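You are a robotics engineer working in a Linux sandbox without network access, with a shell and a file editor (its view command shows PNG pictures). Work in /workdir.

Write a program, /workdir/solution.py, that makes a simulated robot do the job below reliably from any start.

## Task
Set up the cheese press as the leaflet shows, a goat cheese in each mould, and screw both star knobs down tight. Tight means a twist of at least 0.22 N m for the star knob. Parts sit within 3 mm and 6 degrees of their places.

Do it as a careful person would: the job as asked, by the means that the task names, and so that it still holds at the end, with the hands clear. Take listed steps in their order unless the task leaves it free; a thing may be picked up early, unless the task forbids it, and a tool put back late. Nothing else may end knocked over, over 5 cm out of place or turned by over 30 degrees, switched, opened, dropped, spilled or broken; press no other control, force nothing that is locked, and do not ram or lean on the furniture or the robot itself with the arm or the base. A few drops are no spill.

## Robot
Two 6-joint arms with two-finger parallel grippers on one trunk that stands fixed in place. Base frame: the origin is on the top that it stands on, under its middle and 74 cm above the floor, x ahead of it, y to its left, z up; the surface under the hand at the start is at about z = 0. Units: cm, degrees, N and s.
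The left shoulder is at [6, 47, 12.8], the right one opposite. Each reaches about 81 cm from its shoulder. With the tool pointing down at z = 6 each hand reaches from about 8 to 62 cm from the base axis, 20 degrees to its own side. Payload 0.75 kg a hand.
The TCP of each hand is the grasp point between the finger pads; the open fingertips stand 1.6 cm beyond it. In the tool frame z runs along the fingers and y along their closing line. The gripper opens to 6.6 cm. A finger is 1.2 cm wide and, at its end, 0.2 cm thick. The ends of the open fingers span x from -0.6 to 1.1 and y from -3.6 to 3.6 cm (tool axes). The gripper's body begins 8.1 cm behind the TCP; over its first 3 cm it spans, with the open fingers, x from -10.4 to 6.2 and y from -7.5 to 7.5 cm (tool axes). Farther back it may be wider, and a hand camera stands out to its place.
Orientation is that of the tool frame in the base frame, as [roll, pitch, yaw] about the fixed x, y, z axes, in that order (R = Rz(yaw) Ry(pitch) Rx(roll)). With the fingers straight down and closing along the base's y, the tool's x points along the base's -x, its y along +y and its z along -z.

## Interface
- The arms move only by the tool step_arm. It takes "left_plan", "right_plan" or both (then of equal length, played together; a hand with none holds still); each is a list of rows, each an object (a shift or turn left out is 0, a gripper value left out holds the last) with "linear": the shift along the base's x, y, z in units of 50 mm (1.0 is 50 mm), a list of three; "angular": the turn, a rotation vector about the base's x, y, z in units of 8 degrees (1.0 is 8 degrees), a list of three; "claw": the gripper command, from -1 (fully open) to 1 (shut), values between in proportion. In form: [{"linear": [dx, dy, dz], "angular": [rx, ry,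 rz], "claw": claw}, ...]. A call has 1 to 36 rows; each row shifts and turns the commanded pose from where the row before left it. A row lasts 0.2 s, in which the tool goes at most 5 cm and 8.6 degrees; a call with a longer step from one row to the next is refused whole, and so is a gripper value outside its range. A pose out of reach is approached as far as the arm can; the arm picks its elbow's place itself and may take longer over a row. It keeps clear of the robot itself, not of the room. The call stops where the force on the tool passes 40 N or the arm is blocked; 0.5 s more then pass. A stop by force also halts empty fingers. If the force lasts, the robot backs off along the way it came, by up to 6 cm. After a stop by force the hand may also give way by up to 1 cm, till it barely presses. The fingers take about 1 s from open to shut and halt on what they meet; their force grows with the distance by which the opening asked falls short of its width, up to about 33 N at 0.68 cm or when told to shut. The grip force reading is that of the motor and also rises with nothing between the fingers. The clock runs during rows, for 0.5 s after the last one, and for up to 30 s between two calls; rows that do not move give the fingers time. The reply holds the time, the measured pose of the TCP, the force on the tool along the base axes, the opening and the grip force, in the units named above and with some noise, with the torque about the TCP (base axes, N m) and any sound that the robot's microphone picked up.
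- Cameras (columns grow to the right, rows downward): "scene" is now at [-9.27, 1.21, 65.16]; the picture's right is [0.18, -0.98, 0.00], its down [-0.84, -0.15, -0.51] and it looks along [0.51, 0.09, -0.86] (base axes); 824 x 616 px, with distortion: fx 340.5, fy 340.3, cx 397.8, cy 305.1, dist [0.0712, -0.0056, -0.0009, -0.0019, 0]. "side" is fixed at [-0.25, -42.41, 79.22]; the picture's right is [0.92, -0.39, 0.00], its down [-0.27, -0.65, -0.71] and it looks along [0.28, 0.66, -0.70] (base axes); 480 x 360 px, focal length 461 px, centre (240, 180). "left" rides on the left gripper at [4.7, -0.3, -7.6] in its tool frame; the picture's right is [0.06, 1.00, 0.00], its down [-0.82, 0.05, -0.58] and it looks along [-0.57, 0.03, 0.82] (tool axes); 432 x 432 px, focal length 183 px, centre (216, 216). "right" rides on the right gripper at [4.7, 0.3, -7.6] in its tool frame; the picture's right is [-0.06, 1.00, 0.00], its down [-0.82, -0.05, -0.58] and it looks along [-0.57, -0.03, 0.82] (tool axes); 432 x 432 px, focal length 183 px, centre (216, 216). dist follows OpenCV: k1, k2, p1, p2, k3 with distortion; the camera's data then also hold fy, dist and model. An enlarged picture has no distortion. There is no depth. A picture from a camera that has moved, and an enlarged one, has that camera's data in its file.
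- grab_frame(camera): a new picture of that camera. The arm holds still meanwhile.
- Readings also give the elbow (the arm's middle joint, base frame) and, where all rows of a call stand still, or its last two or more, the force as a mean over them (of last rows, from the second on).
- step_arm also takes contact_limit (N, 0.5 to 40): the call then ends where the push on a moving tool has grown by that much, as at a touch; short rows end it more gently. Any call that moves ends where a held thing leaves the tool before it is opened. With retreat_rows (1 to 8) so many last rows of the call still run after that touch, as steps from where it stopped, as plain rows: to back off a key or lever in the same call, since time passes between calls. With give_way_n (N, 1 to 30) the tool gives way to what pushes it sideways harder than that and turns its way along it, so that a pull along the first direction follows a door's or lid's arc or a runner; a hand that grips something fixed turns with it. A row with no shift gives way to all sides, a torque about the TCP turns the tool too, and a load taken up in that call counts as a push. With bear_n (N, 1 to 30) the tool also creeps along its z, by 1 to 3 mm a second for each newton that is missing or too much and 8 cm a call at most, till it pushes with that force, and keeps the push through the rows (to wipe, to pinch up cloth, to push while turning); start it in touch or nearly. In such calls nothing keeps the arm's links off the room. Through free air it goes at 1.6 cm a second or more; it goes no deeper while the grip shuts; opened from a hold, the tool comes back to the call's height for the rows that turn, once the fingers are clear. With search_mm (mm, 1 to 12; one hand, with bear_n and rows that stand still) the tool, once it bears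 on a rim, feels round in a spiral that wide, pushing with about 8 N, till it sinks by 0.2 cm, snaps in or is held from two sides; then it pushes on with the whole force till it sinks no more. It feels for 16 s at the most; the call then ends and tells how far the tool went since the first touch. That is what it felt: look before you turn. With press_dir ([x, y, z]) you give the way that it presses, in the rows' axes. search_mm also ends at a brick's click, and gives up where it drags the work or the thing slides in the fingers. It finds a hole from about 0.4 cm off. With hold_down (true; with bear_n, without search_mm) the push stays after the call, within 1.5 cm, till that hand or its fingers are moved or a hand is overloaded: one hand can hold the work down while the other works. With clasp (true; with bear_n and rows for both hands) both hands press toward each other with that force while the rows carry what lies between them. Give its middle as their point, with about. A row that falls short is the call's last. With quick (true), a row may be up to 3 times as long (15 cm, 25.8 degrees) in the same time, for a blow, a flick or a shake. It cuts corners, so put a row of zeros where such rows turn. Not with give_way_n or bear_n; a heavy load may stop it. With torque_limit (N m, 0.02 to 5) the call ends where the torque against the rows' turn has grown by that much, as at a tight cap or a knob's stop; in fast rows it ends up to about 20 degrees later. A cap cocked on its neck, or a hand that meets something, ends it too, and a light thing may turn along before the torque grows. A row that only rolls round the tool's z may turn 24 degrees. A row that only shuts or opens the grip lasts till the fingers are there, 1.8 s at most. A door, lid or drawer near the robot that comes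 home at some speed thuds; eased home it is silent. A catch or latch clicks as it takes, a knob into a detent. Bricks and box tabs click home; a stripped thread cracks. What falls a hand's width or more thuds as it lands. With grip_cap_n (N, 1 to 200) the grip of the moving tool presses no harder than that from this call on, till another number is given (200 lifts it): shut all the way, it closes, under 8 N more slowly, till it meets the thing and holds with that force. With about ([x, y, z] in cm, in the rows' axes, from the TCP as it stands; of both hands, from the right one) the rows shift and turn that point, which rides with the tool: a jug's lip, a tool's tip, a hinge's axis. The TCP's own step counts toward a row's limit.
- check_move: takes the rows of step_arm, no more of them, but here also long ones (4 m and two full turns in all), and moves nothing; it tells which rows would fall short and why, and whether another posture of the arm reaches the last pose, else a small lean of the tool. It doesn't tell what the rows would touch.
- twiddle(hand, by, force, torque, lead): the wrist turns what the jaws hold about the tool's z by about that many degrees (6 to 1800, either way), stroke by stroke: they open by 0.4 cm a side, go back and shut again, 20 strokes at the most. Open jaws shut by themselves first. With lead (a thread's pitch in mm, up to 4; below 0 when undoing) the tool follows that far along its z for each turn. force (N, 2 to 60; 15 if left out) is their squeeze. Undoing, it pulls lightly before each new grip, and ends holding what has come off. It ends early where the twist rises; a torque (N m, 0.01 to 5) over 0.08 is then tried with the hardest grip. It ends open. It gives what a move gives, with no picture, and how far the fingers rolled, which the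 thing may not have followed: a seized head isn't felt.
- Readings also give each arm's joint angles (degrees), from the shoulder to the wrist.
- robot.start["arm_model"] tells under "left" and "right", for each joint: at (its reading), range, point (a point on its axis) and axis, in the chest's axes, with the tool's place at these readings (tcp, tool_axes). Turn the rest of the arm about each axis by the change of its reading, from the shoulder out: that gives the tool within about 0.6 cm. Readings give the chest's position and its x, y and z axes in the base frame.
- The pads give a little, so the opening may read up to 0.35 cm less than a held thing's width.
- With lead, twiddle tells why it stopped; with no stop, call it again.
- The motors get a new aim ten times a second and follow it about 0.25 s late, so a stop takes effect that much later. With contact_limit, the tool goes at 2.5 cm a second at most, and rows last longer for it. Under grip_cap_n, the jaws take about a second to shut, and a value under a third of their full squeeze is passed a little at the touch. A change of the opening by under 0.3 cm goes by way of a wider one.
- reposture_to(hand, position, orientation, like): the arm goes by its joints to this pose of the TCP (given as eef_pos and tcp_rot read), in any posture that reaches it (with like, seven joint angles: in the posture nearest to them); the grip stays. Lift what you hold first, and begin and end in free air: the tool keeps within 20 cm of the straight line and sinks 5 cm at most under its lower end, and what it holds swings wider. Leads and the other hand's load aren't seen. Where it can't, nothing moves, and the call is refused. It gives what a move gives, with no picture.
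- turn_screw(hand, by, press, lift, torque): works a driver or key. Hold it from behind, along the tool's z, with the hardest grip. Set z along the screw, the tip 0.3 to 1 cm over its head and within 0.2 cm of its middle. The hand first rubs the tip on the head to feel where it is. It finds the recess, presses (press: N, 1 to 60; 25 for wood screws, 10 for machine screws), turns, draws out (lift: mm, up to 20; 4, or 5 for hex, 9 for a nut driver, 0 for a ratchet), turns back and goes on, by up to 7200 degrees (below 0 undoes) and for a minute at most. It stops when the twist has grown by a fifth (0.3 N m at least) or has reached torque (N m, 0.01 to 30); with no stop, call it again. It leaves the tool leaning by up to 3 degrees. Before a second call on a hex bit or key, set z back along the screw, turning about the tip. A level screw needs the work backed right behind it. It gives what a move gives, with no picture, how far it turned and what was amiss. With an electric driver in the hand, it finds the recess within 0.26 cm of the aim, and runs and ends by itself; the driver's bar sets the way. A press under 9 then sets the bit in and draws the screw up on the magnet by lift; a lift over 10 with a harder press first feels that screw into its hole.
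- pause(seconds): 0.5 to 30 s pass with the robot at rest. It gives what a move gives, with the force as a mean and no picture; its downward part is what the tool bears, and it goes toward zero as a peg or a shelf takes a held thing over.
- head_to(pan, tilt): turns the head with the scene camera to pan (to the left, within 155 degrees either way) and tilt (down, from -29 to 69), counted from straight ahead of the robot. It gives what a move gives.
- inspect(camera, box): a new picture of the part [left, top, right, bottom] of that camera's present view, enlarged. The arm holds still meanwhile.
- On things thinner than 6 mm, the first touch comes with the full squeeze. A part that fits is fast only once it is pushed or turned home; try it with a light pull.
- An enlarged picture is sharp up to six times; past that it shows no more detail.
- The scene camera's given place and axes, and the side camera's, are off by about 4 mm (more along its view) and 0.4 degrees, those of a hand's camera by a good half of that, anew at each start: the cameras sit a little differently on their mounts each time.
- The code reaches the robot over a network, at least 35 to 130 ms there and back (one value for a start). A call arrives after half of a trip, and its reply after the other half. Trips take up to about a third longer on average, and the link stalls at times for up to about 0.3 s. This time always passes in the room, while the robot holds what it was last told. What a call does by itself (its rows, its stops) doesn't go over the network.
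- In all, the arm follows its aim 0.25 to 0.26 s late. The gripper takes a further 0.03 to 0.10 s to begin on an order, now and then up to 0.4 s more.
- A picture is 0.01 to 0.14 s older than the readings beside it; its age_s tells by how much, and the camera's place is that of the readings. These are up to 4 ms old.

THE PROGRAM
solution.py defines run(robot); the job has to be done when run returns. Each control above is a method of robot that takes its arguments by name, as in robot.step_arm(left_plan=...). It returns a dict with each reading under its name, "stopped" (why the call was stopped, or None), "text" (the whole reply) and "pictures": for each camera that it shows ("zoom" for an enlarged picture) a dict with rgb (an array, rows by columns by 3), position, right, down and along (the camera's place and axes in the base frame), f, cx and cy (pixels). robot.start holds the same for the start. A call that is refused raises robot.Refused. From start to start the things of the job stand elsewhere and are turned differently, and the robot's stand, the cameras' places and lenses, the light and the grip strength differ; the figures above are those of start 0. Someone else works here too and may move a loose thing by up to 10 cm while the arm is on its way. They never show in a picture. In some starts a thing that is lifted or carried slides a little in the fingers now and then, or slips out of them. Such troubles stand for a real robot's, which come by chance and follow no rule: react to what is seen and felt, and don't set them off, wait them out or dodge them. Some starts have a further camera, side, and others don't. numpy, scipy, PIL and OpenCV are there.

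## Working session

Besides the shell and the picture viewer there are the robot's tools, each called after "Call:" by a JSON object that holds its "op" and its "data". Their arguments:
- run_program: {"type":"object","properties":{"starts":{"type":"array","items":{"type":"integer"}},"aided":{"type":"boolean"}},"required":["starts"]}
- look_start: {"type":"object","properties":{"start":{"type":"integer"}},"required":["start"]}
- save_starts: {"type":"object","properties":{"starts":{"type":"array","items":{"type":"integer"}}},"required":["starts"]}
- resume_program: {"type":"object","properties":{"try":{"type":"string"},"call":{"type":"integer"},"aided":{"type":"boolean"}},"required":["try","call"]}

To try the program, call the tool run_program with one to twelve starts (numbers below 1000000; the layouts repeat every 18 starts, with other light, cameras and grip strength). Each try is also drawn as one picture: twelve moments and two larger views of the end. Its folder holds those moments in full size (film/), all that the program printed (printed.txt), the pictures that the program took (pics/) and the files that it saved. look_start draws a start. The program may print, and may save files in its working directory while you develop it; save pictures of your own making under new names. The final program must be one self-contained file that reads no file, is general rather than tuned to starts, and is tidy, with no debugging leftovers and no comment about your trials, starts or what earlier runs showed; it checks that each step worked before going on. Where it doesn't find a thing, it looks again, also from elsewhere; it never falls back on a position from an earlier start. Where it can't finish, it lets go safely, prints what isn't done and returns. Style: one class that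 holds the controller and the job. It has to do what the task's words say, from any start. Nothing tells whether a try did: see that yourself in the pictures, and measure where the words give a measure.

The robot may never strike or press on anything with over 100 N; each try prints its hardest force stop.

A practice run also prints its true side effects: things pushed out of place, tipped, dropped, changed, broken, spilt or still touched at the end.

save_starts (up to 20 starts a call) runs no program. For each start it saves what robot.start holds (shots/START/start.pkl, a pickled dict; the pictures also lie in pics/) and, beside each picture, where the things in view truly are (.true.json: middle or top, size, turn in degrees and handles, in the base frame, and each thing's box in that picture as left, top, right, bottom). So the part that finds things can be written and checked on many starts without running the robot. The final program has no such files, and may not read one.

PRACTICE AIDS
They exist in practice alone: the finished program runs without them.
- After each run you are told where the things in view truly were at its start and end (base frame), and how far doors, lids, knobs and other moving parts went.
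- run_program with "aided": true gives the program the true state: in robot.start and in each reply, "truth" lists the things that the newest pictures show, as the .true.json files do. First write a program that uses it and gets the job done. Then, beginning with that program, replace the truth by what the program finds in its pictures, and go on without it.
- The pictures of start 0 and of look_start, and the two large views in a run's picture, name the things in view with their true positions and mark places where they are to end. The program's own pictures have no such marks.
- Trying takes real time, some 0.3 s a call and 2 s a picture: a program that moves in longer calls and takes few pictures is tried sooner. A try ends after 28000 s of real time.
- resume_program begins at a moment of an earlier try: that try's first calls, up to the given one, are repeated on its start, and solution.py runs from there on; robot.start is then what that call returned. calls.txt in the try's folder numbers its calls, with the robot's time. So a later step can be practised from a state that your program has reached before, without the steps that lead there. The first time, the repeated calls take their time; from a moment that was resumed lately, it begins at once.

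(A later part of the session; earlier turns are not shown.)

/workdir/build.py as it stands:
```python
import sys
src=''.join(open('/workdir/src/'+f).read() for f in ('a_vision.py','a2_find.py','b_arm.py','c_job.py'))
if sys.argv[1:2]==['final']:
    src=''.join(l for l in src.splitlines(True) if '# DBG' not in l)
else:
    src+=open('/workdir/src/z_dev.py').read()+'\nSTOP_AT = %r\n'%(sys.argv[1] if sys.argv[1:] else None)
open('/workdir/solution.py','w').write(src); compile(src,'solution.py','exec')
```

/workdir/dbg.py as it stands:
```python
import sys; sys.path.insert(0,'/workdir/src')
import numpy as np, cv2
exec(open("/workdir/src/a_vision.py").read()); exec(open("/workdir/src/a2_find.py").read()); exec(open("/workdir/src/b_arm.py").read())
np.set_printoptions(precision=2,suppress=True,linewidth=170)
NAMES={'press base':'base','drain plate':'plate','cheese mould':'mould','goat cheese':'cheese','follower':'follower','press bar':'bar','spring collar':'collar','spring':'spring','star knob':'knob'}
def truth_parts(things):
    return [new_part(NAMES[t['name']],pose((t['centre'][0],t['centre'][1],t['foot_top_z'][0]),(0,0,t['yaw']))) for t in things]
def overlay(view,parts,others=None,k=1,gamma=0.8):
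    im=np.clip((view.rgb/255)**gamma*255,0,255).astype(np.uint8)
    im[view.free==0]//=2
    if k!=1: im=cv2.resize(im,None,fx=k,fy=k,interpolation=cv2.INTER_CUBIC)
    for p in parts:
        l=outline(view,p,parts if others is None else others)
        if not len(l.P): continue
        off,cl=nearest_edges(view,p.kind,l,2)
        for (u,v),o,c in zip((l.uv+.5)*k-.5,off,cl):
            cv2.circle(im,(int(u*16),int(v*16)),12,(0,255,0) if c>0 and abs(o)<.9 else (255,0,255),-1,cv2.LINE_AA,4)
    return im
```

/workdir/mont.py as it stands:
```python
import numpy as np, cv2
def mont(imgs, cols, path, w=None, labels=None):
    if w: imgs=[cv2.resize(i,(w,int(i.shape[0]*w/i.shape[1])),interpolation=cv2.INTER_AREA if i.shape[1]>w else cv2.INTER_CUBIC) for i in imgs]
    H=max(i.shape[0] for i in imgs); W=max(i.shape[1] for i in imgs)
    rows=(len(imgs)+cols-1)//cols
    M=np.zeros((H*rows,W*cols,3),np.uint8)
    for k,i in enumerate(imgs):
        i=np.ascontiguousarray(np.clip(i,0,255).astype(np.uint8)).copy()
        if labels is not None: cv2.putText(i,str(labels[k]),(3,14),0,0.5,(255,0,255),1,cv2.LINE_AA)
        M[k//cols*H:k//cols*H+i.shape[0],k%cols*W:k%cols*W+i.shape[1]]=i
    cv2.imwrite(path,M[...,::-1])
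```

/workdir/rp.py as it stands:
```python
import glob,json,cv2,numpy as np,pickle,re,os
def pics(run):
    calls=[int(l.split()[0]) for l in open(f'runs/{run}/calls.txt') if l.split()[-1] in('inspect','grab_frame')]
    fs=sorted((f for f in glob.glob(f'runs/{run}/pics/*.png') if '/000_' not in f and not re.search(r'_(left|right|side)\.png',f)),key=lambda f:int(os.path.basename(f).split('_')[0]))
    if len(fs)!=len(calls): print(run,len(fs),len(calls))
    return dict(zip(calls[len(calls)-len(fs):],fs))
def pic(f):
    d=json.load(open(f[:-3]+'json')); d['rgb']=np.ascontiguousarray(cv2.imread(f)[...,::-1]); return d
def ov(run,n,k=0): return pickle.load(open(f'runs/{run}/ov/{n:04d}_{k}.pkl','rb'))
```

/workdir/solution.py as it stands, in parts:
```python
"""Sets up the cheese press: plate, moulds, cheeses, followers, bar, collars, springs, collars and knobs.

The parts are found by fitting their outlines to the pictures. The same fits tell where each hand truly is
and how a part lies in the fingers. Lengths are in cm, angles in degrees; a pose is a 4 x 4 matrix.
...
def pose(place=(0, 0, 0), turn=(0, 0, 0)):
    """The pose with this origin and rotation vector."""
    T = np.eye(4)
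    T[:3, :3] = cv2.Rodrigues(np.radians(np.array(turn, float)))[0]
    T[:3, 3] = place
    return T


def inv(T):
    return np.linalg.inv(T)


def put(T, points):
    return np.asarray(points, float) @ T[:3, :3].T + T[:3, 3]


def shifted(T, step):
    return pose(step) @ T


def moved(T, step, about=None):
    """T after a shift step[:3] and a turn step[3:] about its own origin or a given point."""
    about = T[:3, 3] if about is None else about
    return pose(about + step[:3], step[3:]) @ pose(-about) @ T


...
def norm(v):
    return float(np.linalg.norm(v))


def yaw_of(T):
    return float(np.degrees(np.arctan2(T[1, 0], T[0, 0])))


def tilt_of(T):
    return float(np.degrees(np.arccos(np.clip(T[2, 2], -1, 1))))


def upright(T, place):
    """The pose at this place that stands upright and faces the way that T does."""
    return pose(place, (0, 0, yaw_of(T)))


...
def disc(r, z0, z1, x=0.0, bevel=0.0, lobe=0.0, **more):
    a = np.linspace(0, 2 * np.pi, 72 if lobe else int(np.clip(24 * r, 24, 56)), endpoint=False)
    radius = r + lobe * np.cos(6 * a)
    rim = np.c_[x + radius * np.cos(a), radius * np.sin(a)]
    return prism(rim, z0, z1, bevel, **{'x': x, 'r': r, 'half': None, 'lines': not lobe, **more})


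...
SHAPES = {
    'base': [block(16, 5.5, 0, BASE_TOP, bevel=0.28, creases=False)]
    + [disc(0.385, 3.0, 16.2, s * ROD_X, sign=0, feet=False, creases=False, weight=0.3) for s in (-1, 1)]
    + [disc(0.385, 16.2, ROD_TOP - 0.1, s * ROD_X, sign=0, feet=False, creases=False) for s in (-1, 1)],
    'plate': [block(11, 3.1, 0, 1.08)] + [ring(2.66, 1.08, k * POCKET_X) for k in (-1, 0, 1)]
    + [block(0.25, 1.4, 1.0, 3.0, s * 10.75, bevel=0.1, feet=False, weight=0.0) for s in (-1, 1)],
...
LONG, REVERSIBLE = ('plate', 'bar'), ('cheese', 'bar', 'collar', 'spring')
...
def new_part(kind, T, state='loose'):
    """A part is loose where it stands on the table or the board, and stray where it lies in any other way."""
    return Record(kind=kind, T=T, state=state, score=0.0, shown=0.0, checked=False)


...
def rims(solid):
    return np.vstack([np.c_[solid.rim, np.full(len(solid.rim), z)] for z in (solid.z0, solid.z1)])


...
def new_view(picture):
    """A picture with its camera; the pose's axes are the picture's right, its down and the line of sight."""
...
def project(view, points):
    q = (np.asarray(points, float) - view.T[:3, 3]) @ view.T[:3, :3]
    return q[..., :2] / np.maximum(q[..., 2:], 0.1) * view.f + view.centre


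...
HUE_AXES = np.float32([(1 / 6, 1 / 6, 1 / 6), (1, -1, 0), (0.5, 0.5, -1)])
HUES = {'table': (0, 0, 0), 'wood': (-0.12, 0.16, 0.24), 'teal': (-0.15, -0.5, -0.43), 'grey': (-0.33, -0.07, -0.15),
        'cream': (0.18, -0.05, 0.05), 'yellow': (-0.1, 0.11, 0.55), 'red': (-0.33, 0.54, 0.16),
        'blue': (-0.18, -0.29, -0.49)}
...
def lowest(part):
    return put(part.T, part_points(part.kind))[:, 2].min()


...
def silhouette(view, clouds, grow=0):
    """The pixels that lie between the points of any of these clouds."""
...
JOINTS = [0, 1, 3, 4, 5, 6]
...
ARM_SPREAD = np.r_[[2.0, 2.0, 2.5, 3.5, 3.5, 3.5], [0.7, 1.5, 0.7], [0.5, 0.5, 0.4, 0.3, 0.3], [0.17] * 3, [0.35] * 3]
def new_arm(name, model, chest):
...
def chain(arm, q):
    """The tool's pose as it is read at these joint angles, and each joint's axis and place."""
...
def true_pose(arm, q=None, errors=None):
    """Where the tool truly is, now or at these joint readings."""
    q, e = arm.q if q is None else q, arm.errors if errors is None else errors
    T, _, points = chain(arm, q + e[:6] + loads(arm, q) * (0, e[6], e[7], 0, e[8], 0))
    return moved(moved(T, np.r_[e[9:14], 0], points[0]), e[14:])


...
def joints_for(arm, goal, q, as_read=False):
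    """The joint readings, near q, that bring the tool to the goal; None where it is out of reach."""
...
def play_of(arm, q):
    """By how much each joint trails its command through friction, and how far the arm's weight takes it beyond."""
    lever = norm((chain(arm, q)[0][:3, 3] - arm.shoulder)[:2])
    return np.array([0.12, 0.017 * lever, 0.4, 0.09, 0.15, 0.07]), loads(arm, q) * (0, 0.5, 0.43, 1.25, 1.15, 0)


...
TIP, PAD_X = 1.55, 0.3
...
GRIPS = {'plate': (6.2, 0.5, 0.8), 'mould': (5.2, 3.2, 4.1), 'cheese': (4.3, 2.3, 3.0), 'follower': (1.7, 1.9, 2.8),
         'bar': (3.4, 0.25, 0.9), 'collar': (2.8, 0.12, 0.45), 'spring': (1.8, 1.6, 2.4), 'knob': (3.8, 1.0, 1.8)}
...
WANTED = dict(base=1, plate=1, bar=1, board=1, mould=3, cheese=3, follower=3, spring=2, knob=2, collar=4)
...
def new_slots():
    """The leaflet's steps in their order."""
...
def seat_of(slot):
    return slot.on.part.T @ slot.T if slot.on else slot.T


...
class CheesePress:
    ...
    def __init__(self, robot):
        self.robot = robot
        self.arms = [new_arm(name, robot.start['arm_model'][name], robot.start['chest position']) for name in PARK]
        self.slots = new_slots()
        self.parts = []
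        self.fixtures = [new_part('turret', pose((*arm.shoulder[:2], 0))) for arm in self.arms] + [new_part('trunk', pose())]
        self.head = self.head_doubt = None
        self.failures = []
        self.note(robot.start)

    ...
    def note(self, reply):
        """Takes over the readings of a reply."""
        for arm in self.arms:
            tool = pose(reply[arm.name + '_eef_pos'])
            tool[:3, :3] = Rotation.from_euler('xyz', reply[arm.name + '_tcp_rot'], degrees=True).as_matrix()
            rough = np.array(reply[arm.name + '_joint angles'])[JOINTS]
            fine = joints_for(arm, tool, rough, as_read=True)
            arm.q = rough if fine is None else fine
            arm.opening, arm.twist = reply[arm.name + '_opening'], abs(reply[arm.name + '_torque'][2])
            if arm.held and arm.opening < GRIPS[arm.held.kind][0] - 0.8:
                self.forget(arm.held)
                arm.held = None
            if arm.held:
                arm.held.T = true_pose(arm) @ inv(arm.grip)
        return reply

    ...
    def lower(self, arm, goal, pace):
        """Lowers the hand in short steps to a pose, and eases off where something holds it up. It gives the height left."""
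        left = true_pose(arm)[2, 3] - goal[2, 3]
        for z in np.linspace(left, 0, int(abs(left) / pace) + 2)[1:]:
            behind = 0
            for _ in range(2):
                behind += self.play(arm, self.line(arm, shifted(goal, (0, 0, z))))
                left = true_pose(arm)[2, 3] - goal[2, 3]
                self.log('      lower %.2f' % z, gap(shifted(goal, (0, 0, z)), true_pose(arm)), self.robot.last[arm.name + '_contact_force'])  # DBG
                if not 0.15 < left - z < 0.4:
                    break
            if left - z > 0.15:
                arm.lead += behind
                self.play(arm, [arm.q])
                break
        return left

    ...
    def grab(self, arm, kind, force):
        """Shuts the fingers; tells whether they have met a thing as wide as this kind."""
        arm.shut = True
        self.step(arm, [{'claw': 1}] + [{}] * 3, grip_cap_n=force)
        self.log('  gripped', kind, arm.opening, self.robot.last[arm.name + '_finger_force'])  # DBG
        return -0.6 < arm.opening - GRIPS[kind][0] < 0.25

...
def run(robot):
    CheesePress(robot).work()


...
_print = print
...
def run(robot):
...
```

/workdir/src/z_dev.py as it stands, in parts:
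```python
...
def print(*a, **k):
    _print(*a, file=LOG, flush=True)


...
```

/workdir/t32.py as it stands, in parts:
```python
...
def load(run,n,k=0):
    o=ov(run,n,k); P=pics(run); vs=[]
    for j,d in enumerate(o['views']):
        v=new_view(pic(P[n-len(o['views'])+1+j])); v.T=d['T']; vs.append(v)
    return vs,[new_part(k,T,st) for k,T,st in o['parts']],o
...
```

```bash
cd /workdir; cat > mock.py <<'E'
"""offline mock robot: python3 mock.py LAYOUT [trouble...]"""
import sys,os,pickle,glob,time
import numpy as np, cv2
L=int(sys.argv[1]); TROUBLE=sys.argv[2:]
d=f'/workdir/mock/{L}'; os.system(f'rm -rf {d}'); os.makedirs(d); os.chdir(d)
exec(compile(open('/workdir/solution.py').read(),'solution.py','exec'))
rng=np.random.default_rng(L)
COL={'base':'wood','bar':'wood','plate':'teal','mould':'grey','cheese':'cream','follower':'yellow','spring':'red','knob':'grey','collar':'grey','board':'blue'}
def colour(name): return np.exp(np.log(np.array([165,150,135.]))+np.linalg.solve(HUE_AXES,HUES[name]))
def cast(s,o,D,bore):
    n=len(D); o=o-(s.x,0,0); D=np.where(np.abs(D)<1e-7,1e-7,D)
    a,b=(s.z0-o[2])/D[:,2],(s.z1-o[2])/D[:,2]; t0,t1=np.minimum(a,b),np.maximum(a,b); N=np.tile([0,0,1.],(n,1))*np.sign(-D[:,2:])
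    if s.half:
        for k in(0,1):
            a,b=(-s.half[k]-o[k])/D[:,k],(s.half[k]-o[k])/D[:,k]; lo=np.minimum(a,b); m=lo>t0
            N[m]=np.eye(3)[k]*np.sign(-D[m,k:k+1]); t0=np.maximum(t0,lo); t1=np.minimum(t1,np.maximum(a,b))
        return np.where((t0<t1)&(t0>0),t0,np.inf),N
    if not s.lines:
        t=np.full(n,np.inf)
        for j,u in enumerate(np.linspace(0,1,14)):
            tt=t0+u*(t1-t0); P=o+tt[:,None]*D; m=(np.hypot(P[:,0],P[:,1])<s.r+.19*np.cos(6*np.arctan2(P[:,1],P[:,0])))&np.isinf(t)
            t[m]=tt[m]
            if j: N[m]=P[m]*(1,1,0)/s.r
        return t,N
    A=(D[:,:2]**2).sum(1); B=D[:,:2]@o[:2]
    def roots(r):
        q=B*B-A*(o[:2]@o[:2]-r*r); w=np.sqrt(np.maximum(q,0)); return np.where(q>0,(-B-w)/A,np.inf),np.where(q>0,(-B+w)/A,-np.inf)
    a,b=roots(s.r); m=(a>t0)&np.isfinite(a); N[m]=(o+a[m,None]*D[m])*(1,1,0)/s.r; t0=np.maximum(t0,a); t1=np.minimum(t1,b)
    if bore:
        a,b=roots(bore); m=(a<t0)&(t0<b); t0=np.where(m,b,t0); N[m]=-(o+b[m,None]*D[m])*(1,1,0)/bore
    return np.where((t0<t1)&(t0>0),t0,np.inf),N
class Mock:
    class Refused(Exception): pass
    def __init__(s):
        st=pickle.load(open(f'/workdir/shots/{L}/start.pkl','rb')); s.st=st; s.clock=0.
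        c=pickle.load(open(sorted(glob.glob(f'/workdir/runs/015_start{L}/ck/*.pkl'))[0],'rb'))
        s.parts=[new_part(p.kind,p.T) for p in c[3]['parts']]; s.base=s.parts[0]
        _print({k:n-sum(p.kind==k for p in s.parts) for k,n in WANTED.items()})
        for p in s.parts: p.turns=None
        s.arms={}
        for n in('left','right'):
            a=new_arm(n,st['arm_model'][n],st['chest position']); a.q=np.array(st[n+'_joint angles'])[JOINTS]; a.opening=6.6
            a.errors[:14]=rng.normal(size=14)*ARM_SPREAD[:14]*.6; a.cmd=chain(a,a.q-play_of(a,a.q)[1])[0]; a.twist=0
            a.mount0=inv(chain(a,a.q)[0])@new_view(st['pictures'][n]).T; a.mount=shifted(a.mount0,rng.normal(size=3)*.15); a.qc=a.q-play_of(a,a.q)[1]
            s.arms[n]=a
        s.eye0=new_view(st['pictures']['scene']).T; s.eye=moved(s.eye0,rng.normal(size=6)*.3)
        s.start={**st,**s.reply()}; s.picks=0
    def reply(s,stopped=None):
        r=dict(clock=s.clock,stopped=stopped,text='')
        for n,a in s.arms.items():
            T=chain(a,a.q)[0]; r[n+'_eef_pos']=T[:3,3].round(2).tolist(); r[n+'_tcp_rot']=Rotation.from_matrix(T[:3,:3]).as_euler('xyz',degrees=True).round(1).tolist()
            r[n+'_joint angles']=np.insert(a.q,2,0).round(1).tolist(); r[n+'_opening']=a.opening; r[n+'_torque']=[0,0,a.twist]; r[n+'_contact_force']=[0,0,0]; r[n+'_finger_force']=0
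        return r
    def pause(s,seconds): s.clock+=seconds; return s.reply()
    def head_to(s,pan,tilt): return s.reply()
    def drop(s,p):
        for z,T in s.seats(p.kind):
            if norm((p.T-T)[:2,3])<.6 and -.8<p.T[2,3]-z<(2.5 if p.kind=='cheese' else 1) and tilt_of(p.T)<10:
                _print('  mock: set',p.kind,(p.T-T)[:3,3].round(2),round(tilt_of(p.T),1)); p.T=upright(p.T,T[:3,3]); return
        _print('  mock: table',p.kind,p.T[:3,3].round(2),round(lowest(p),2),round(tilt_of(p.T),1))
        if tilt_of(p.T)<45: p.T=upright(p.T,p.T[:3,3])
        p.T=shifted(p.T,(0,0,-lowest(p)))
    def seats(s,kind):
        sl=new_slots(); sl[0].part=s.base; sl[0].T=s.base.T
        for x in sl[1:]:
            x.part=new_part(x.kind,seat_of(x))
            if x.kind==kind: yield x.part.T[2,3],x.part.T
    def step_arm(s,left_plan=None,right_plan=None,torque_limit=None,grip_cap_n=None):
        a=s.arms['left' if left_plan else 'right']; rows=left_plan or right_plan; assert 1<=len(rows)<=36; s.clock+=.6; a.twist=0
        for r in rows:
            lin,ang=np.array(r.get('linear',[0,0,0]))*5,np.array(r.get('angular',[0,0,0]))*8; s.clock+=.2
            assert norm(lin)<=5 and (norm(ang)<=8.6 or (norm(ang)<=24 and abs(ang@a.cmd[:3,2])>.99*norm(ang))),r
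            a.cmd=moved(a.cmd,np.r_[lin,ang]); qc=joints_for(a,a.cmd,a.qc,True)
            if qc is None: _print('  mock: out of reach'); continue
            a.qc=qc; half,sag=play_of(a,a.q); q5=a.q[5]; a.q=np.clip(a.q,qc+sag-half,qc+sag+half); T=true_pose(a)
            if a.held:
                p=a.held
                if p.kind=='knob' and p.turns is None and torque_limit: p.turns=0; p.T=upright(p.T,min(s.seats('knob'),key=lambda x:norm((x[1]-p.T)[:3,3]))[1][:3,3])
                if p.turns is None: p.T=T@inv(a.grip)
                else:
                    by=min(a.q[5]-q5 if a.axes[5]@a.tool[:3,2]>0 else q5-a.q[5],(6.2-p.turns)*360); p.turns+=by/360; p.T=pose((*p.T[:2,3],18.6-p.turns*.125),(0,0,yaw_of(p.T)-by))
                    if p.turns>6.199 and torque_limit: a.twist=.35; a.qc=a.q; a.cmd=chain(a,a.q)[0]; return s.reply('the torque grew by the amount asked')
                if p.turns is None and p.T[2,3]-a.z0>4 and str(s.picks) in TROUBLE:
                    TROUBLE.remove(str(s.picks)); a.held=None; a.opening=0
                    if p.kind not in LONG: p.T=pose(p.T[:3,3]+(0,-4,0),(0,0,rng.uniform(0,360)))@pose(turn=(0,{'follower':113,'collar':0,'knob':180 if 'flip' in TROUBLE else 0}.get(p.kind,90),0))
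                    s.drop(p); a.qc=a.q; a.cmd=chain(a,a.q)[0]; return s.reply('the held thing left the tool')
            if 'claw' in r:
                want=(1-r['claw'])/2*6.6; s.clock+=1
                if a.held and want>a.opening:
                    if a.held.turns is None: s.drop(a.held)
                    a.held=None
                if want<a.opening and not a.held:
                    near=[(norm(put(p.T,(0,0,GRIPS[p.kind][2]))-put(T,(PAD_X,0,.8))),p) for p in s.parts if p.kind in GRIPS and GRIPS[p.kind][0]>want]
                    dist,p=min(near,key=lambda x:x[0]) if near else (9,None)
                    if dist<2:
                        off=put(inv(T),put(p.T,(0,0,GRIPS[p.kind][2])))
                        if p.turns is None: p.T=shifted(p.T,-off[1]*T[:3,1]); s.picks+=1; _print('  mock: pick',s.picks,p.kind,off.round(2))
                        a.held,a.grip,a.z0=p,inv(p.T)@T,p.T[2,3]; a.opening=GRIPS[p.kind][0]-.1
                if not a.held: a.opening=want
        return s.reply()
    def render(s,T,f,c,w,h,arm):
        v,u=np.indices((h,w)); rays=np.stack([(u+.5-c[0])/f,(v+.5-c[1])/f,np.ones((h,w))],-1)@T[:3,:3].T; eye=T[:3,3]
        depth=np.where(rays[...,2]<0,-eye[2]/rays[...,2],999.); im=np.zeros((h,w,3))+colour('table'); view=Record(T=T,f=f,centre=np.array(c)-.5,free=np.ones((h,w),np.uint8))
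        sheet=pose((51,13,0),(0,-62,0)); im[silhouette(view,[put(sheet,[(x,y,0) for x in(0,10,20,30) for y in np.linspace(-21,21,9)])])]=(215,220,235)
        for p in s.parts:
            for k,sol in enumerate(SHAPES[p.kind]):
                if not sol.solid: continue
                if p.kind=='base' and k in(1,2): sol=disc(.385,2,16.2,sol.x)
                m=silhouette(view,[put(p.T,rims(sol))],2)
                if not m.any(): continue
                o=put(inv(p.T),eye); D=rays[m]@p.T[:3,:3]; t,N=cast(sol,o,D,{'mould':2.37,'collar':.45,'spring':.58}.get(p.kind,0))
                col=colour('grey' if p.kind=='base' and k else COL[p.kind])*(.72+.3*np.clip(N@p.T[:3,:3].T@(-.3,.2,.93),-.2,1))[:,None]
                P=o+np.minimum(t,999)[:,None]*D
                for r in SHAPES[p.kind]:
                    if not r.solid and p.kind in LONG: col[(np.hypot(P[:,0]-r.x,P[:,1])<r.r)&(N[:,2]>.5)]*=.75
                k=t<depth[m]; idx=tuple(i[k] for i in np.nonzero(m)); depth[idx]=t[k]; im[idx]=col[k]
        if arm:
            tool=true_pose(arm)
            for side in(-1,1):
                rim=[(x,side*(arm.opening/2+y),z) for x,z,th in((1.25,.35,.5),(.85,1.55,.2),(-.2,1.55,.2),(-.9,-3.1,1.5),(2.5,-3.1,1.5)) for y in(0,th)]
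                hull=cv2.convexHull((project(view,put(tool,rim))*16).astype(np.int32)); m=np.zeros((h,w),np.uint8); cv2.fillConvexPoly(m,hull,255,cv2.LINE_AA,4)
                al=m[...,None]/255*(depth>8.5)[...,None]; im=im*(1-al)+al*30
        return np.clip(cv2.GaussianBlur(im,(0,0),.6)+rng.normal(size=im.shape)*2,0,255).astype(np.uint8)
    def shot(s,camera,box):
        a=s.arms.get(camera); s.clock+=.1
        T0,T,f,c,w,h=(chain(a,a.q)[0]@a.mount0,true_pose(a)@a.mount,183.,(216,216),432,432) if a else (s.eye0,s.eye,340.,(398,305),824,616)
        box=box or (0,0,w,h); assert 0<=box[0]<box[2]<=w and 0<=box[1]<box[3]<=h,box
        k=w/(box[2]-box[0]); f*=k; c=((c[0]-box[0])*k,(c[1]-box[1])*k)
        return dict(rgb=s.render(T,f,c,w,h,a),position=T0[:3,3],right=T0[:3,0],down=T0[:3,1],along=T0[:3,2],f=f,cx=c[0],cy=c[1])
    def inspect(s,camera,box): return dict(pictures=dict(zoom=s.shot(camera,box)))
    def grab_frame(s,camera): return dict(pictures={camera:s.shot(camera,None)})
m=Mock(); t=time.time(); run(m); _print('done',m.clock,time.time()-t)
E
python3 build.py; (OMP_NUM_THREADS=1 timeout 500 python3 mock.py 5 | tail -50; grep -v '^$' mock/5/log.txt | cut -c1-200 | tail -60)
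```

```text
{'base': 0, 'plate': 0, 'bar': 0, 'board': 0, 'mould': 0, 'cheese': 0, 'follower': 0, 'spring': 0, 'knob': 0, 'collar': 0}
  mock: pick 1 plate [ 0.29 -0.01  1.48]
  mock: set plate [-0.1   0.04  0.07] 0.3
done 217.9999999999972 102.90507006645203
 107  135    look left [ 0.01  0.01  0.02 -0.03 -0.04  0.03] [0.89] col:0.84 bas:0.98
 107  135    stray plate 1.0 [20.26  2.02  3.6 ] [-0.01  0.01  1.  ]
 111  138    look left [-0.01  0.   -0.01  0.01  0.02  0.01] [0.9] [-0.01  0.   -0.01  0.01  0.12 -0.07] *pla:1.00 col:0.86 bas:0.99
 111  138   examine plate True free 1.00 dz -0.31 tilt 0.8 seated 0.52 [-0.05  0.09]
 111  138   examine plate False free 1.00 dz 2.09 tilt 0.8 seated 0.00 [0. 0.]
 112  139 ======== checkpoint plate
 112  139 MISHAP no plate can be brought to its place
Trouble: no plate can be brought to its place.
 117  149    press [ 0.01 -0.    0.    0.    0.   -0.  ] [ 0.01  0.   -0.   -0.   -0.    0.  ] 0.93 0.73
 117  149 survey {} bas(20.3,2.0):0.73 bar(47.2,-1.7):0.92 boa(28.9,36.2):0.59 mou(36.6,22.9):0.76 mou(29.1,27.3):0.74 mou(17.7,25.7):0.81 che(37.1,36.4):0.71 che(29.1,36.3):0.69 che(21.1,36.2):0.66 f
 118  150 ======== checkpoint plate
 121  158    look left [ 0.03  0.01  0.   -0.01 -0.02  0.01] [0.9] col:0.86 bas:0.98
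 121  158    stray plate 1.0 [20.28  2.04  3.6 ] [-0.01  0.01  1.  ]
 125  161    look left [-0.01 -0.01 -0.   -0.    0.02 -0.03] [0.91] [-0.01 -0.   -0.    0.06 -0.04 -0.04] *pla:1.00 col:0.87 bas:0.99
 125  161   examine plate True free 1.00 dz -0.31 tilt 0.8 seated 0.55 [-0.04  0.1 ]
 125  161   examine plate False free 1.00 dz 2.09 tilt 0.8 seated 0.00 [0. 0.]
 126  162 ======== checkpoint plate
 126  162 MISHAP no plate can be brought to its place
Trouble: no plate can be brought to its place.
 131  172    press [ 0.01  0.    0.    0.    0.   -0.  ] [ 0.01  0.   -0.   -0.   -0.   -0.  ] 0.93 0.73
 131  172 survey {} bas(20.3,2.0):0.73 bar(47.2,-1.7):0.92 boa(28.9,36.2):0.59 mou(36.6,22.9):0.76 mou(29.1,27.3):0.74 mou(17.7,25.7):0.79 che(37.1,36.4):0.70 che(29.1,36.3):0.69 che(21.1,36.2):0.65 f
 132  173 ======== checkpoint plate
 135  181    look left [ 0.01 -0.    0.   -0.02 -0.02  0.04] [0.91] col:0.86 bas:0.98
 135  181    stray plate 1.0 [20.29  2.04  3.59] [-0.01  0.01  1.  ]
 139  184    look left [ 0.01 -0.   -0.02 -0.01  0.01 -0.01] [0.94] [-0.   -0.01 -0.02  0.05 -0.07  0.  ] *pla:1.00 col:0.89 bas:0.99
 139  184   examine plate True free 1.00 dz -0.32 tilt 0.8 seated 0.51 [-0.05  0.09]
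 139  184   examine plate False free 1.00 dz 2.08 tilt 0.8 seated 0.00 [0. 0.]
 140  185 ======== checkpoint plate
 140  185 MISHAP no plate can be brought to its place
Trouble: no plate can be brought to its place.
 145  195    press [ 0.01 -0.    0.    0.    0.    0.  ] [ 0.01  0.   -0.   -0.   -0.   -0.  ] 0.93 0.73
 145  195 survey {} bas(20.3,2.0):0.73 bar(47.2,-1.7):0.91 boa(29.0,36.2):0.59 mou(36.6,22.9):0.75 mou(29.1,27.3):0.74 mou(17.7,25.7):0.80 che(37.1,36.4):0.71 che(29.1,36.3):0.69 che(21.1,36.2):0.66 f
 146  196 ======== checkpoint plate
 149  204    look left [ 0.02  0.    0.01 -0.01 -0.04 -0.02] [0.87] col:0.86 bas:0.98
 149  204    stray plate 1.0 [20.3   2.02  3.59] [-0.    0.01  1.  ]
 153  208    look left [-0.01  0.   -0.01  0.02  0.01 -0.04] [0.9] [ 0.    0.01 -0.01  0.04 -0.35 -0.04] *pla:1.00 col:0.86 bas:0.99
 153  208   examine plate True free 1.00 dz -0.32 tilt 0.9 seated 0.51 [-0.04  0.1 ]
 153  208   examine plate False free 1.00 dz 2.08 tilt 0.9 seated 0.00 [0. 0.]
Not done: a plate is not in its place.
Not done: a mould is not in its place.
Not done: a mould is not in its place.
Not done: a mould is not in its place.
Not done: a cheese is not in its place.
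Not done: a cheese is not in its place.
Not done: a cheese is not in its place.
Not done: a follower is not in its place.
Not done: a follower is not in its place.
Not done: a follower is not in its place.
Not done: a bar is not in its place.
Not done: a collar is not in its place.
Not done: a collar is not in its place.
Not done: a spring is not in its place.
Not done: a spring is not in its place.
Not done: a collar is not in its place.
Not done: a collar is not in its place.
Not done: a knob is not in its place.
Not done: a knob is not in its place.
Not done: a knob is not tight.
Not done: a knob is not tight.
END 156 217.9999999999972
```

```bash
cd /workdir; grep -v '^$' mock/5/log.txt | cut -c1-220 | head -70
```

```text
   6    8 leaflet [51.44 13.25] 0.86
   8    8    press [-0.02 -0.    0.    0.    0.   -0.4 ] [-0.15  0.1   0.14 -0.2  -0.16  0.03] 0.77 0.69
  10    8    press [ 0.04 -0.    0.    0.    0.   -0.  ] [ 0.05  0.01  0.01 -0.01  0.01  0.  ] 0.93 0.73
  10    8 survey {} bas(20.2,2.0):0.73 pla(34.5,-0.9):1.00 bar(47.1,-1.6):0.92 boa(28.8,36.2):0.59 mou(36.5,23.0):0.76 mou(29.0,27.3):0.76 mou(17.6,25.7):0.77 che(37.0,36.4):0.69 che(29.0,36.3):0.69 che(21.0,36.2):0.68 f
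  11    9 ======== checkpoint plate
  11    9 plan plate loose right cost 0.6 [34.49 -0.92] yaw 93 [ 0.17  0.   -0.98] 
  14   16 mount right [ 0.03 -0.   -0.22  0.    0.    0.  ] 0.95
  15   16    look right [ 1.11 -1.09  0.74 -0.46 -2.   -1.14] [0.86] col:0.79 kno:0.98 mou:0.84 bar:1.00 pla:0.90 bas:0.73
  17   20     steer 0 miss 0.01
  18   20    look right [0.42 0.14 0.16 0.09 0.28 0.32] [0.89] [0.03 0.05 0.   0.   0.   0.15] *pla:1.00 col:0.98 col:1.00 kno:0.81 kno:0.92 spr:0.98 spr:1.00 che:0.98 che:0.84 che:0.95 mou:1.00 mou:0.84 mou:0.86 boa:0.9
  19   22     steer 1 miss 0.02
  21   22    look right [ 0.07  0.02  0.01 -0.06  0.09 -0.01] [0.85] [0.03 0.02 0.   0.   0.   0.02] *pla:1.00 col:1.00 col:1.00 kno:0.43 kno:0.83 spr:0.96 spr:1.00 che:0.95 che:0.53 che:0.96 mou:0.93 mou:0.82 mou:0.85 b
  21   22     steer 0 miss 0.01
  22   23       lower 0.85 [-0.01 -0.01 -0.04 -0.07 -0.01 -0.01] [0, 0, 0]
  23   23       lower 0.42 [-0.   -0.01 -0.04 -0.07 -0.    0.1 ] [0, 0, 0]
  24   24       lower 0.00 [-0.01 -0.   -0.04  0.04  0.01  0.03] [0, 0, 0]
  24   24     steer 0 miss 0.02
  25   27   gripped plate 6.1000000000000005 0
  28   28     in hand [ 0.    0.   -0.   -0.08  0.14  0.02] 1.0 314
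  30   31     in hand [ 0.    0.    0.   -0.01 -0.   -0.01] 1.0 177
  30   31    look right [-0.09 -0.02 -0.05 -0.2  -0.02 -0.07] [0.9] che:0.96 che:0.95 mou:0.87 mou:0.89 boa:0.75 bas:0.76
  31   32     steer 1 miss 0.04
  32   32     in hand [-0.    0.    0.    0.02  0.01  0.  ] 1.0 177
  32   32    look right [-0.02  0.   -0.01  0.01 -0.01  0.04] [0.92] che:0.97 che:0.95 mou:0.84 mou:0.91 boa:0.92 bas:0.88
  34   32    press [ 0.01 -0.01  0.    0.    0.   -0.01] [ 0.02 -0.01  0.   -0.01  0.01  0.  ] 0.85 0.8
  34   32    head [-0.   -0.15 -0.01  0.01 -0.05 -0.12] 0.98 95
  35   33     steer 1 miss 0.01
  37   33    press [-0.   -0.01  0.    0.    0.   -0.01] [ 0.01 -0.01  0.   -0.01  0.01 -0.  ] 0.88 0.82
  37   33    head [ 0.04 -0.03  0.   -0.01 -0.09 -0.08] 0.98 88
  38   34     steer 1 miss 0.02
  39   35       lower 0.63 [ 0.01  0.   -0.01 -0.02  0.04  0.06] [0, 0, 0]
  40   36       lower 0.42 [ 0.01 -0.01 -0.04 -0.02  0.05 -0.03] [0, 0, 0]
  41   37       lower 0.21 [ 0.01 -0.02 -0.03 -0.   -0.05 -0.04] [0, 0, 0]
  42   37       lower 0.00 [ 0.01 -0.01 -0.05 -0.01  0.06 -0.01] [0, 0, 0]
  44   37     in hand [-0.   -0.   -0.   -0.02 -0.01  0.01] 1.0 314
  44   37   sunk plate (0, 0, 0) z 0.1 left -0.05
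  48   41    look right [-0.17  0.03 -0.26  0.37 -0.15 -0.05] [0.84] [-0.02  0.07 -0.25  0.19 -0.39 -0.01] *pla:1.00 col:1.00 che:0.95 che:0.96 mou:0.90 mou:0.87 boa:0.83 bas:0.85
  48   41   examine plate True free 1.00 dz -0.25 tilt 0.4 seated 0.47 [-0.05 -0.01]
  48   41   examine plate False free 1.00 dz 2.15 tilt 0.4 seated 0.00 [0. 0.]
  48   41 MISHAP the plate does not sit in its place
Trouble: the plate does not sit in its place.
  53   50    press [ 0.03 -0.    0.    0.    0.    0.05] [ 0.02  0.   -0.   -0.   -0.   -0.  ] 0.92 0.73
  53   50 survey {} bas(20.2,2.0):0.73 pla?(20.2,2.0):1.00 bar(47.1,-1.7):0.92 boa(28.9,36.2):0.58 mou(36.5,22.9):0.76 mou(29.0,27.3):0.74 mou(17.6,25.7):0.77 che(37.0,36.3):0.71 che(29.0,36.3):0.68 che(21.0,36.2):0.67 f
  54   51 ======== checkpoint plate
  54   51 MISHAP no plate can be brought to its place
Trouble: no plate can be brought to its place.
  57   53    press [ 0.02  0.    0.    0.    0.   -0.01] [ 0.02 -0.    0.   -0.   -0.    0.  ] 0.94 0.73
  57   53 survey {} bas(20.2,2.0):0.73 pla?(20.2,2.0):1.00 bar(47.1,-1.7):0.92 boa(28.9,36.2):0.59 mou(36.5,22.9):0.76 mou(29.0,27.3):0.74 mou(17.6,25.7):0.79 che(37.0,36.3):0.70 che(29.0,36.3):0.70 che(21.0,36.2):0.66 f
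  58   54 ======== checkpoint plate
  61   60 mount left [ 0.05 -0.25 -0.19  0.    0.    0.  ] 0.94
  62   60    look left [ 0.39  1.17  0.84 -1.65  0.16  1.59] [0.75] kno:1.00 kno:0.95 fol:1.00 fol:0.97 che:0.81 che:0.91 che:0.91 mou:0.61 mou:0.60 mou:0.67 boa:0.73 bar:1.00 bas:0.71
  65   66    look left [-0.03 -0.01  0.19 -0.35 -0.29  0.02] [0.91] col:0.87 bas:1.00
  65   66    stray plate 1.0 [20.23  1.99  3.6 ] [-0.01  0.01  1.  ]
  69   69    look left [-0.01  0.   -0.01 -0.05  0.02 -0.05] [0.92] [-0.    0.01 -0.02 -0.1   0.14 -0.1 ] *pla:1.00 col:0.87 bas:1.00
  69   69   examine plate True free 1.00 dz -0.31 tilt 0.7 seated 0.49 [-0.04  0.06]
  69   69   examine plate False free 1.00 dz 2.09 tilt 0.7 seated 0.00 [0. 0.]
  70   70 ======== checkpoint plate
  70   70 MISHAP no plate can be brought to its place
Trouble: no plate can be brought to its place.
  75   80    press [ 0.02  0.    0.    0.    0.   -0.  ] [ 0.01 -0.    0.    0.   -0.    0.  ] 0.93 0.73
  75   80 survey {} bas(20.2,2.0):0.73 bar(47.1,-1.7):0.92 boa(28.9,36.2):0.60 mou(36.5,22.9):0.77 mou(29.0,27.3):0.74 mou(17.6,25.7):0.78 che(37.0,36.3):0.70 che(29.0,36.3):0.68 che(21.0,36.2):0.67 fol(30.0,45.8):0.73 f
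  76   81 ======== checkpoint plate
  79   89    look left [ 0.02  0.02  0.01 -0.02 -0.03 -0.02] [0.91] col:0.84 bas:0.98
  79   89    stray plate 1.0 [20.24  2.01  3.59] [-0.    0.01  1.  ]
  83   92    look left [-0.01 -0.   -0.01 -0.02  0.01 -0.05] [0.89] [-0.    0.   -0.01 -0.   -0.1  -0.07] *pla:1.00 col:0.83 bas:0.98
  83   92   examine plate True free 1.00 dz -0.32 tilt 0.8 seated 0.48 [-0.04  0.08]
  83   92   examine plate False free 1.00 dz 2.08 tilt 0.8 seated 0.00 [0. 0.]
  84   93 ======== checkpoint plate
  84   93 MISHAP no plate can be brought to its place
Trouble: no plate can be brought to its place.
```

```bash
cd /workdir; cat t36.py; cat t32.py; cat t33.py
```

```text
# release checks on the pictures of run 015
from t32 import *
import re
rows=[]
for s in (0,1,2,3,4,5,6,7,9,10,11,12):
    run=f'015_start{s}'; L=open(f'runs/{run}/log.txt').read().split('\n'); ent=None
    for l in L:
        m=re.search(r'entered (\w+)',l)
        if m: ent=m.group(1)
        if 'checkpoint' in l or 'MISHAP' in l: ent=None
        if ent and ' look ' in l and '*'+ent[:3] in l:
            n=int(l.split()[0]); name=l.split()[3]
            vs,ps,o=load(run,n); a=[a for a in o['arms'] if a['name']==name][0]
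            for v in vs:
                T=v.T; v.T=a['mount']; mask_hand(v,a['opening']); v.T=T
            tool=vs[0].T@inv(a['mount'])
            p=min((p for p in ps if p.kind==ent),key=lambda p:norm((p.T[:3,3]-tool[:3,3])*(1,1,.3)))
            if p.state!='set': ent=None; continue
            T0=p.T.copy()
            fit(vs,[(p,on_table(ent,0.15))],ps); sc=p.score; sh=p.shown
            p.T=T0; fit_freely(vs,p,ps,0.5); g=gap(T0,p.T)
            tr=[t for t in (o['truth'] or []) if NAMES.get(t['name'])==ent]
            t=min(tr,key=lambda t:norm(np.array(t['centre'][:2])-T0[:2,3])) if tr else None
            rows.append((ent,s,n,'%.2f %.2f %3.0f dz %5.2f top %s tilt %4.1f'%(sc,p.score,sh,g[2],(put(p.T,(0,0,height(ent)))-put(T0,(0,0,height(ent)))).round(2),tilt_of(p.T)),t and t['centre'][2]))
            ent=None
for r in sorted(rows): print(*r)
from dbg import *
from rp import *
from mont import mont
import sys,time
WANTED = dict(base=1, plate=1, bar=1, board=1, mould=3, cheese=3, follower=3, spring=2, knob=2, collar=4)
def load(run,n,k=0):
    o=ov(run,n,k); P=pics(run); vs=[]
    for j,d in enumerate(o['views']):
        v=new_view(pic(P[n-len(o['views'])+1+j])); v.T=d['T']; vs.append(v)
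    return vs,[new_part(k,T,st) for k,T,st in o['parts']],o
def surveys(run): return [int(l.split()[0]) for l in open(f'runs/{run}/log.txt') if ' survey ' in l]
def hide_sheet(vs,sh):
    for v in vs: cover(v,[put(sh.T,[(x,y,0) for x in (0,30) for y in (-21,21)])])
if __name__=='__main__':
    ims=[]
    for s in (0,1,2,3,4,5,6,7,9,10,11,12):
        run=f'015_start{s}'; n=surveys(run)[0]; P=pics(run)
        vs=[new_view(pic(P[n-1+j])) for j in range(2)]
        t=time.time(); sh=find_leaflet(vs); t1=time.time()-t
        ims.append(overlay(vs[0],[sh])[:250]); hide_sheet(vs,sh)
        ps=find_parts(vs,WANTED,[],0.45)
        old=[new_part(k,T) for k,T,_ in ov(run,n)['parts']]
        print(s,sh.T[:3,3],round(tilt_of(sh.T),1),round(yaw_of(sh.T),1),round(sh.score,2),'%.1f %.1f'%(t1,time.time()-t),len(ps),len(old),[(p.kind,p.T[:2,3]) for p in ps if min(norm(p.T[:3,3]-o.T[:3,3])+9*(o.kind!=p.kind) for o in old)>1],'min %.2f'%min(p.score for p in ps))
    mont(ims,3,'pics/a.png',w=550)
from t32 import *
ims=[]
for run,n,kind,idx in (('014_start16',244,'cheese',None),('014_start8',51,'plate',None),('015_start2',67,'plate',None),('015_start0',178,'mould',(18.3,12.5)),('015_start1',593,'spring',None),('015_start1',593,'bar',None)):
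    vs,ps,o=load(run,n)
    if idx: ps=[p for p in ps if not(p.kind==kind and norm(p.T[:2,3]-idx)<1)]
    hide_sheet(vs,find_leaflet(vs))
    for a in o['arms']:
        a=Record(**a)
        if len(a.errors)<20: a.errors=np.r_[a.errors,a.local]
        for v in vs: mask_arm(v,a)
    t=time.time()
    part,merit=find_stray(vs,kind,ps)
    print(run,kind,part.T[:3,3],part.T[:3,2],round(yaw_of(part.T)),'%.2f %.2f %.1fs'%(merit,part.score,time.time()-t), middle_of(part))
    for tr in o.get('truth') or []:
        if NAMES.get(tr['name'])==kind and norm(np.array(tr['centre'])-middle_of(part))<4: print('    ',tr['centre'],tr['yaw'],tr.get('tilt'))
    v=max(vs,key=lambda v:len(outline(v,part).P)); im=overlay(v,[part],ps+[part]); c=np.clip(project(v,middle_of(part)),(200,150),(624,466)).astype(int)
    ims.append(im[c[1]-150:c[1]+150,c[0]-200:c[0]+200])
mont(ims,3,'pics/a.png',w=600)
```

```bash
cd /workdir; time python3 t36.py > t36.txt; grep -E '^(plate|mould|bar)' t36.txt; time python3 t33.py
```

```text
bar 0 646 0.49 0.66 103 dz  0.17 top [ 0.06 -0.35  0.17] tilt  1.9 12.2
bar 5 541 0.53 0.63  95 dz -0.31 top [ 0.03  0.11 -0.31] tilt  3.9 11.8
mould 0 148 0.74 0.80 242 dz  0.03 top [-0.01  0.02  0.03] tilt  0.9 6.0
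mould 0 228 0.47 0.78 242 dz  0.37 top [0.05 0.28 0.29] tilt  9.8 5.9
mould 0 267 0.78 0.76 234 dz -0.02 top [-0.01 -0.01 -0.02] tilt  0.1 5.6
mould 1 117 0.78 0.80 244 dz  0.02 top [0.   0.01 0.02] tilt  0.2 6.0
mould 1 168 0.78 0.83 244 dz  0.05 top [-0.03  0.02  0.05] tilt  0.9 5.9
mould 1 229 0.76 0.74 238 dz -0.01 top [-0.   -0.   -0.01] tilt  0.3 5.7
mould 3 104 0.79 0.77 236 dz -0.02 top [ 0.   -0.   -0.02] tilt  0.1 5.6
mould 3 143 0.80 0.81 242 dz -0.02 top [ 0.    0.   -0.02] tilt  0.3 5.6
mould 3 180 0.79 0.79 242 dz  0.01 top [0.   0.01 0.01] tilt  0.5 5.6
mould 4 116 0.75 0.78 242 dz  0.00 top [ 0.01 -0.    0.  ] tilt  0.4 5.6
mould 4 158 0.76 0.76 242 dz -0.01 top [-0.   -0.   -0.01] tilt  0.1 5.6
mould 4 199 0.80 0.79 236 dz -0.01 top [-0.01 -0.   -0.01] tilt  0.2 5.6
mould 5 104 0.80 0.81 242 dz -0.00 top [ 0.  0. -0.] tilt  0.2 5.6
mould 5 144 0.78 0.79 242 dz -0.01 top [-0.01  0.01 -0.01] tilt  0.4 5.6
mould 5 187 0.76 0.76 236 dz -0.01 top [-0.   -0.   -0.01] tilt  0.1 5.6
mould 6 101 0.81 0.83 238 dz -0.01 top [ 0.02 -0.01 -0.01] tilt  0.8 5.6
mould 6 147 0.78 0.77 246 dz  0.01 top [-0.01  0.01  0.01] tilt  0.5 5.6
mould 6 185 0.81 0.82 242 dz -0.01 top [ 0.01 -0.02 -0.01] tilt  0.3 5.6
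mould 7 131 0.73 0.78 244 dz  0.02 top [-0.    0.02  0.02] tilt  0.4 5.6
mould 7 174 0.78 0.79 248 dz -0.01 top [-0.01  0.   -0.01] tilt  0.3 5.6
mould 7 211 0.80 0.79 238 dz -0.02 top [-0.   -0.01 -0.02] tilt  0.1 5.6
mould 9 106 0.77 0.81 244 dz  0.01 top [-0.02  0.02  0.01] tilt  0.5 5.6
mould 9 157 0.79 0.79 246 dz -0.00 top [-0.01  0.   -0.  ] tilt  0.3 5.6
mould 9 204 0.72 0.76 238 dz -0.03 top [-0.   -0.01 -0.03] tilt  0.4 5.6
mould 10 107 0.80 0.84 236 dz  0.00 top [0.01 0.01 0.  ] tilt  0.4 5.6
mould 10 151 0.80 0.80 244 dz  0.01 top [-0.01  0.01  0.01] tilt  0.4 5.6
mould 10 192 0.80 0.81 244 dz  0.01 top [-0.    0.01  0.01] tilt  0.5 5.6
mould 11 113 0.77 0.80 244 dz  0.01 top [-0.    0.02  0.01] tilt  0.4 5.6
mould 11 154 0.79 0.78 244 dz  0.04 top [-0.01  0.02  0.04] tilt  0.4 5.6
mould 11 198 0.79 0.79 238 dz -0.01 top [-0.   -0.01 -0.01] tilt  0.1 5.6
mould 12 108 0.74 0.76 242 dz  0.04 top [-0.01  0.04  0.04] tilt  0.6 5.6
mould 12 152 0.76 0.76 244 dz -0.01 top [-0.01  0.01 -0.01] tilt  0.4 5.6
mould 12 202 0.78 0.77 238 dz -0.02 top [-0.   -0.   -0.02] tilt  0.3 5.6
plate 0 71 0.65 0.99 329 dz -0.03 top [ 0.   -0.03 -0.03] tilt  1.5 4.2
plate 1 69 0.60 0.96 323 dz -0.03 top [-0.02 -0.05 -0.03] tilt  1.4 4.2
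plate 3 60 0.98 0.98 334 dz -0.01 top [-0.   -0.01 -0.01] tilt  0.0 3.9
plate 4 67 0.98 0.98 317 dz  0.01 top [0.   0.01 0.01] tilt  0.2 3.9
plate 5 58 0.98 0.99 323 dz  0.01 top [-0.   -0.    0.01] tilt  0.1 3.9
plate 6 62 0.99 0.99 331 dz  0.00 top [ 0. -0.  0.] tilt  0.1 3.9
plate 7 86 0.97 0.97 331 dz  0.02 top [0.   0.01 0.02] tilt  0.3 3.9
plate 9 63 0.97 0.98 330 dz  0.02 top [-0.01  0.01  0.02] tilt  0.3 3.9
plate 10 61 0.96 0.96 330 dz  0.00 top [-0. -0.  0.] tilt  0.1 3.9
plate 11 66 0.98 0.99 330 dz  0.02 top [-0.01  0.01  0.02] tilt  0.3 3.9
plate 12 61 0.99 0.99 334 dz  0.01 top [0.   0.   0.01] tilt  0.1 3.9
014_start16 cheese [51.78 27.97  2.15] [-0.7  -0.71 -0.02] 45 0.98 0.98 4.9s [50.44 26.62  2.11]
     [49.6, 27.0, 2.1] 135.0 90
014_start8 plate [17.17  3.11  2.57] [-0.01  0.02  1.  ] 107 0.99 0.99 12.9s [17.15  3.14  4.07]
     [17.1, 2.9, 4.2] -73.0 1
015_start2 plate [17.2   5.88  2.61] [ 0.01 -0.04  1.  ] 100 0.99 1.00 14.5s [17.21  5.81  4.11]
     [17.3, 6.0, 4.2] -80.0 1
015_start0 mould [ 9.64 44.21  2.88] [ 0.69 -0.71 -0.14] 173 0.58 0.46 5.9s [11.58 42.23  2.48]
015_start1 spring [42.86 16.52  0.88] [ 0.9   0.38 -0.2 ] -179 0.92 0.92 2.6s [44.43 17.19  0.52]
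015_start1 bar [41.6   9.29  2.85] [-0.4  -0.1   0.91] 119 0.71 0.57 15.7s [41.28  9.21  3.56]
     [42.3, 9.2, 1.9] -58.0 56
real	0m29.621s
user	0m23.038s
sys	0m1.956s

real	0m59.321s
user	0m58.311s
sys	0m0.660s
```

```bash
cd /workdir; python3 - <<'E'
from t32 import *
vs,ps,o=load('015_start0',178)
print([(p.kind,p.T[:3,3],p.state) for p in ps if p.kind=='mould'])
print([(t['name'],t['centre'],t.get('tilt')) for t in o['truth'] if 'mould' in t['name']])
mont([overlay(v,[p for p in ps if p.kind=='mould'],ps) for v in vs],2,'pics/b.png',w=824)
E
```

```text
[('mould', array([10.68, 29.55,  0.  ]), 'loose'), ('mould', array([18.35, 12.49,  2.82]), 'set'), ('mould', array([27.57, 22.33,  0.  ]), 'loose')]
[('cheese mould', [10.8, 29.2, 2.8], 0), ('cheese mould', [27.7, 21.9, 2.8], 0), ('cheese mould', [18.7, 12.0, 6.0], 1)]
```

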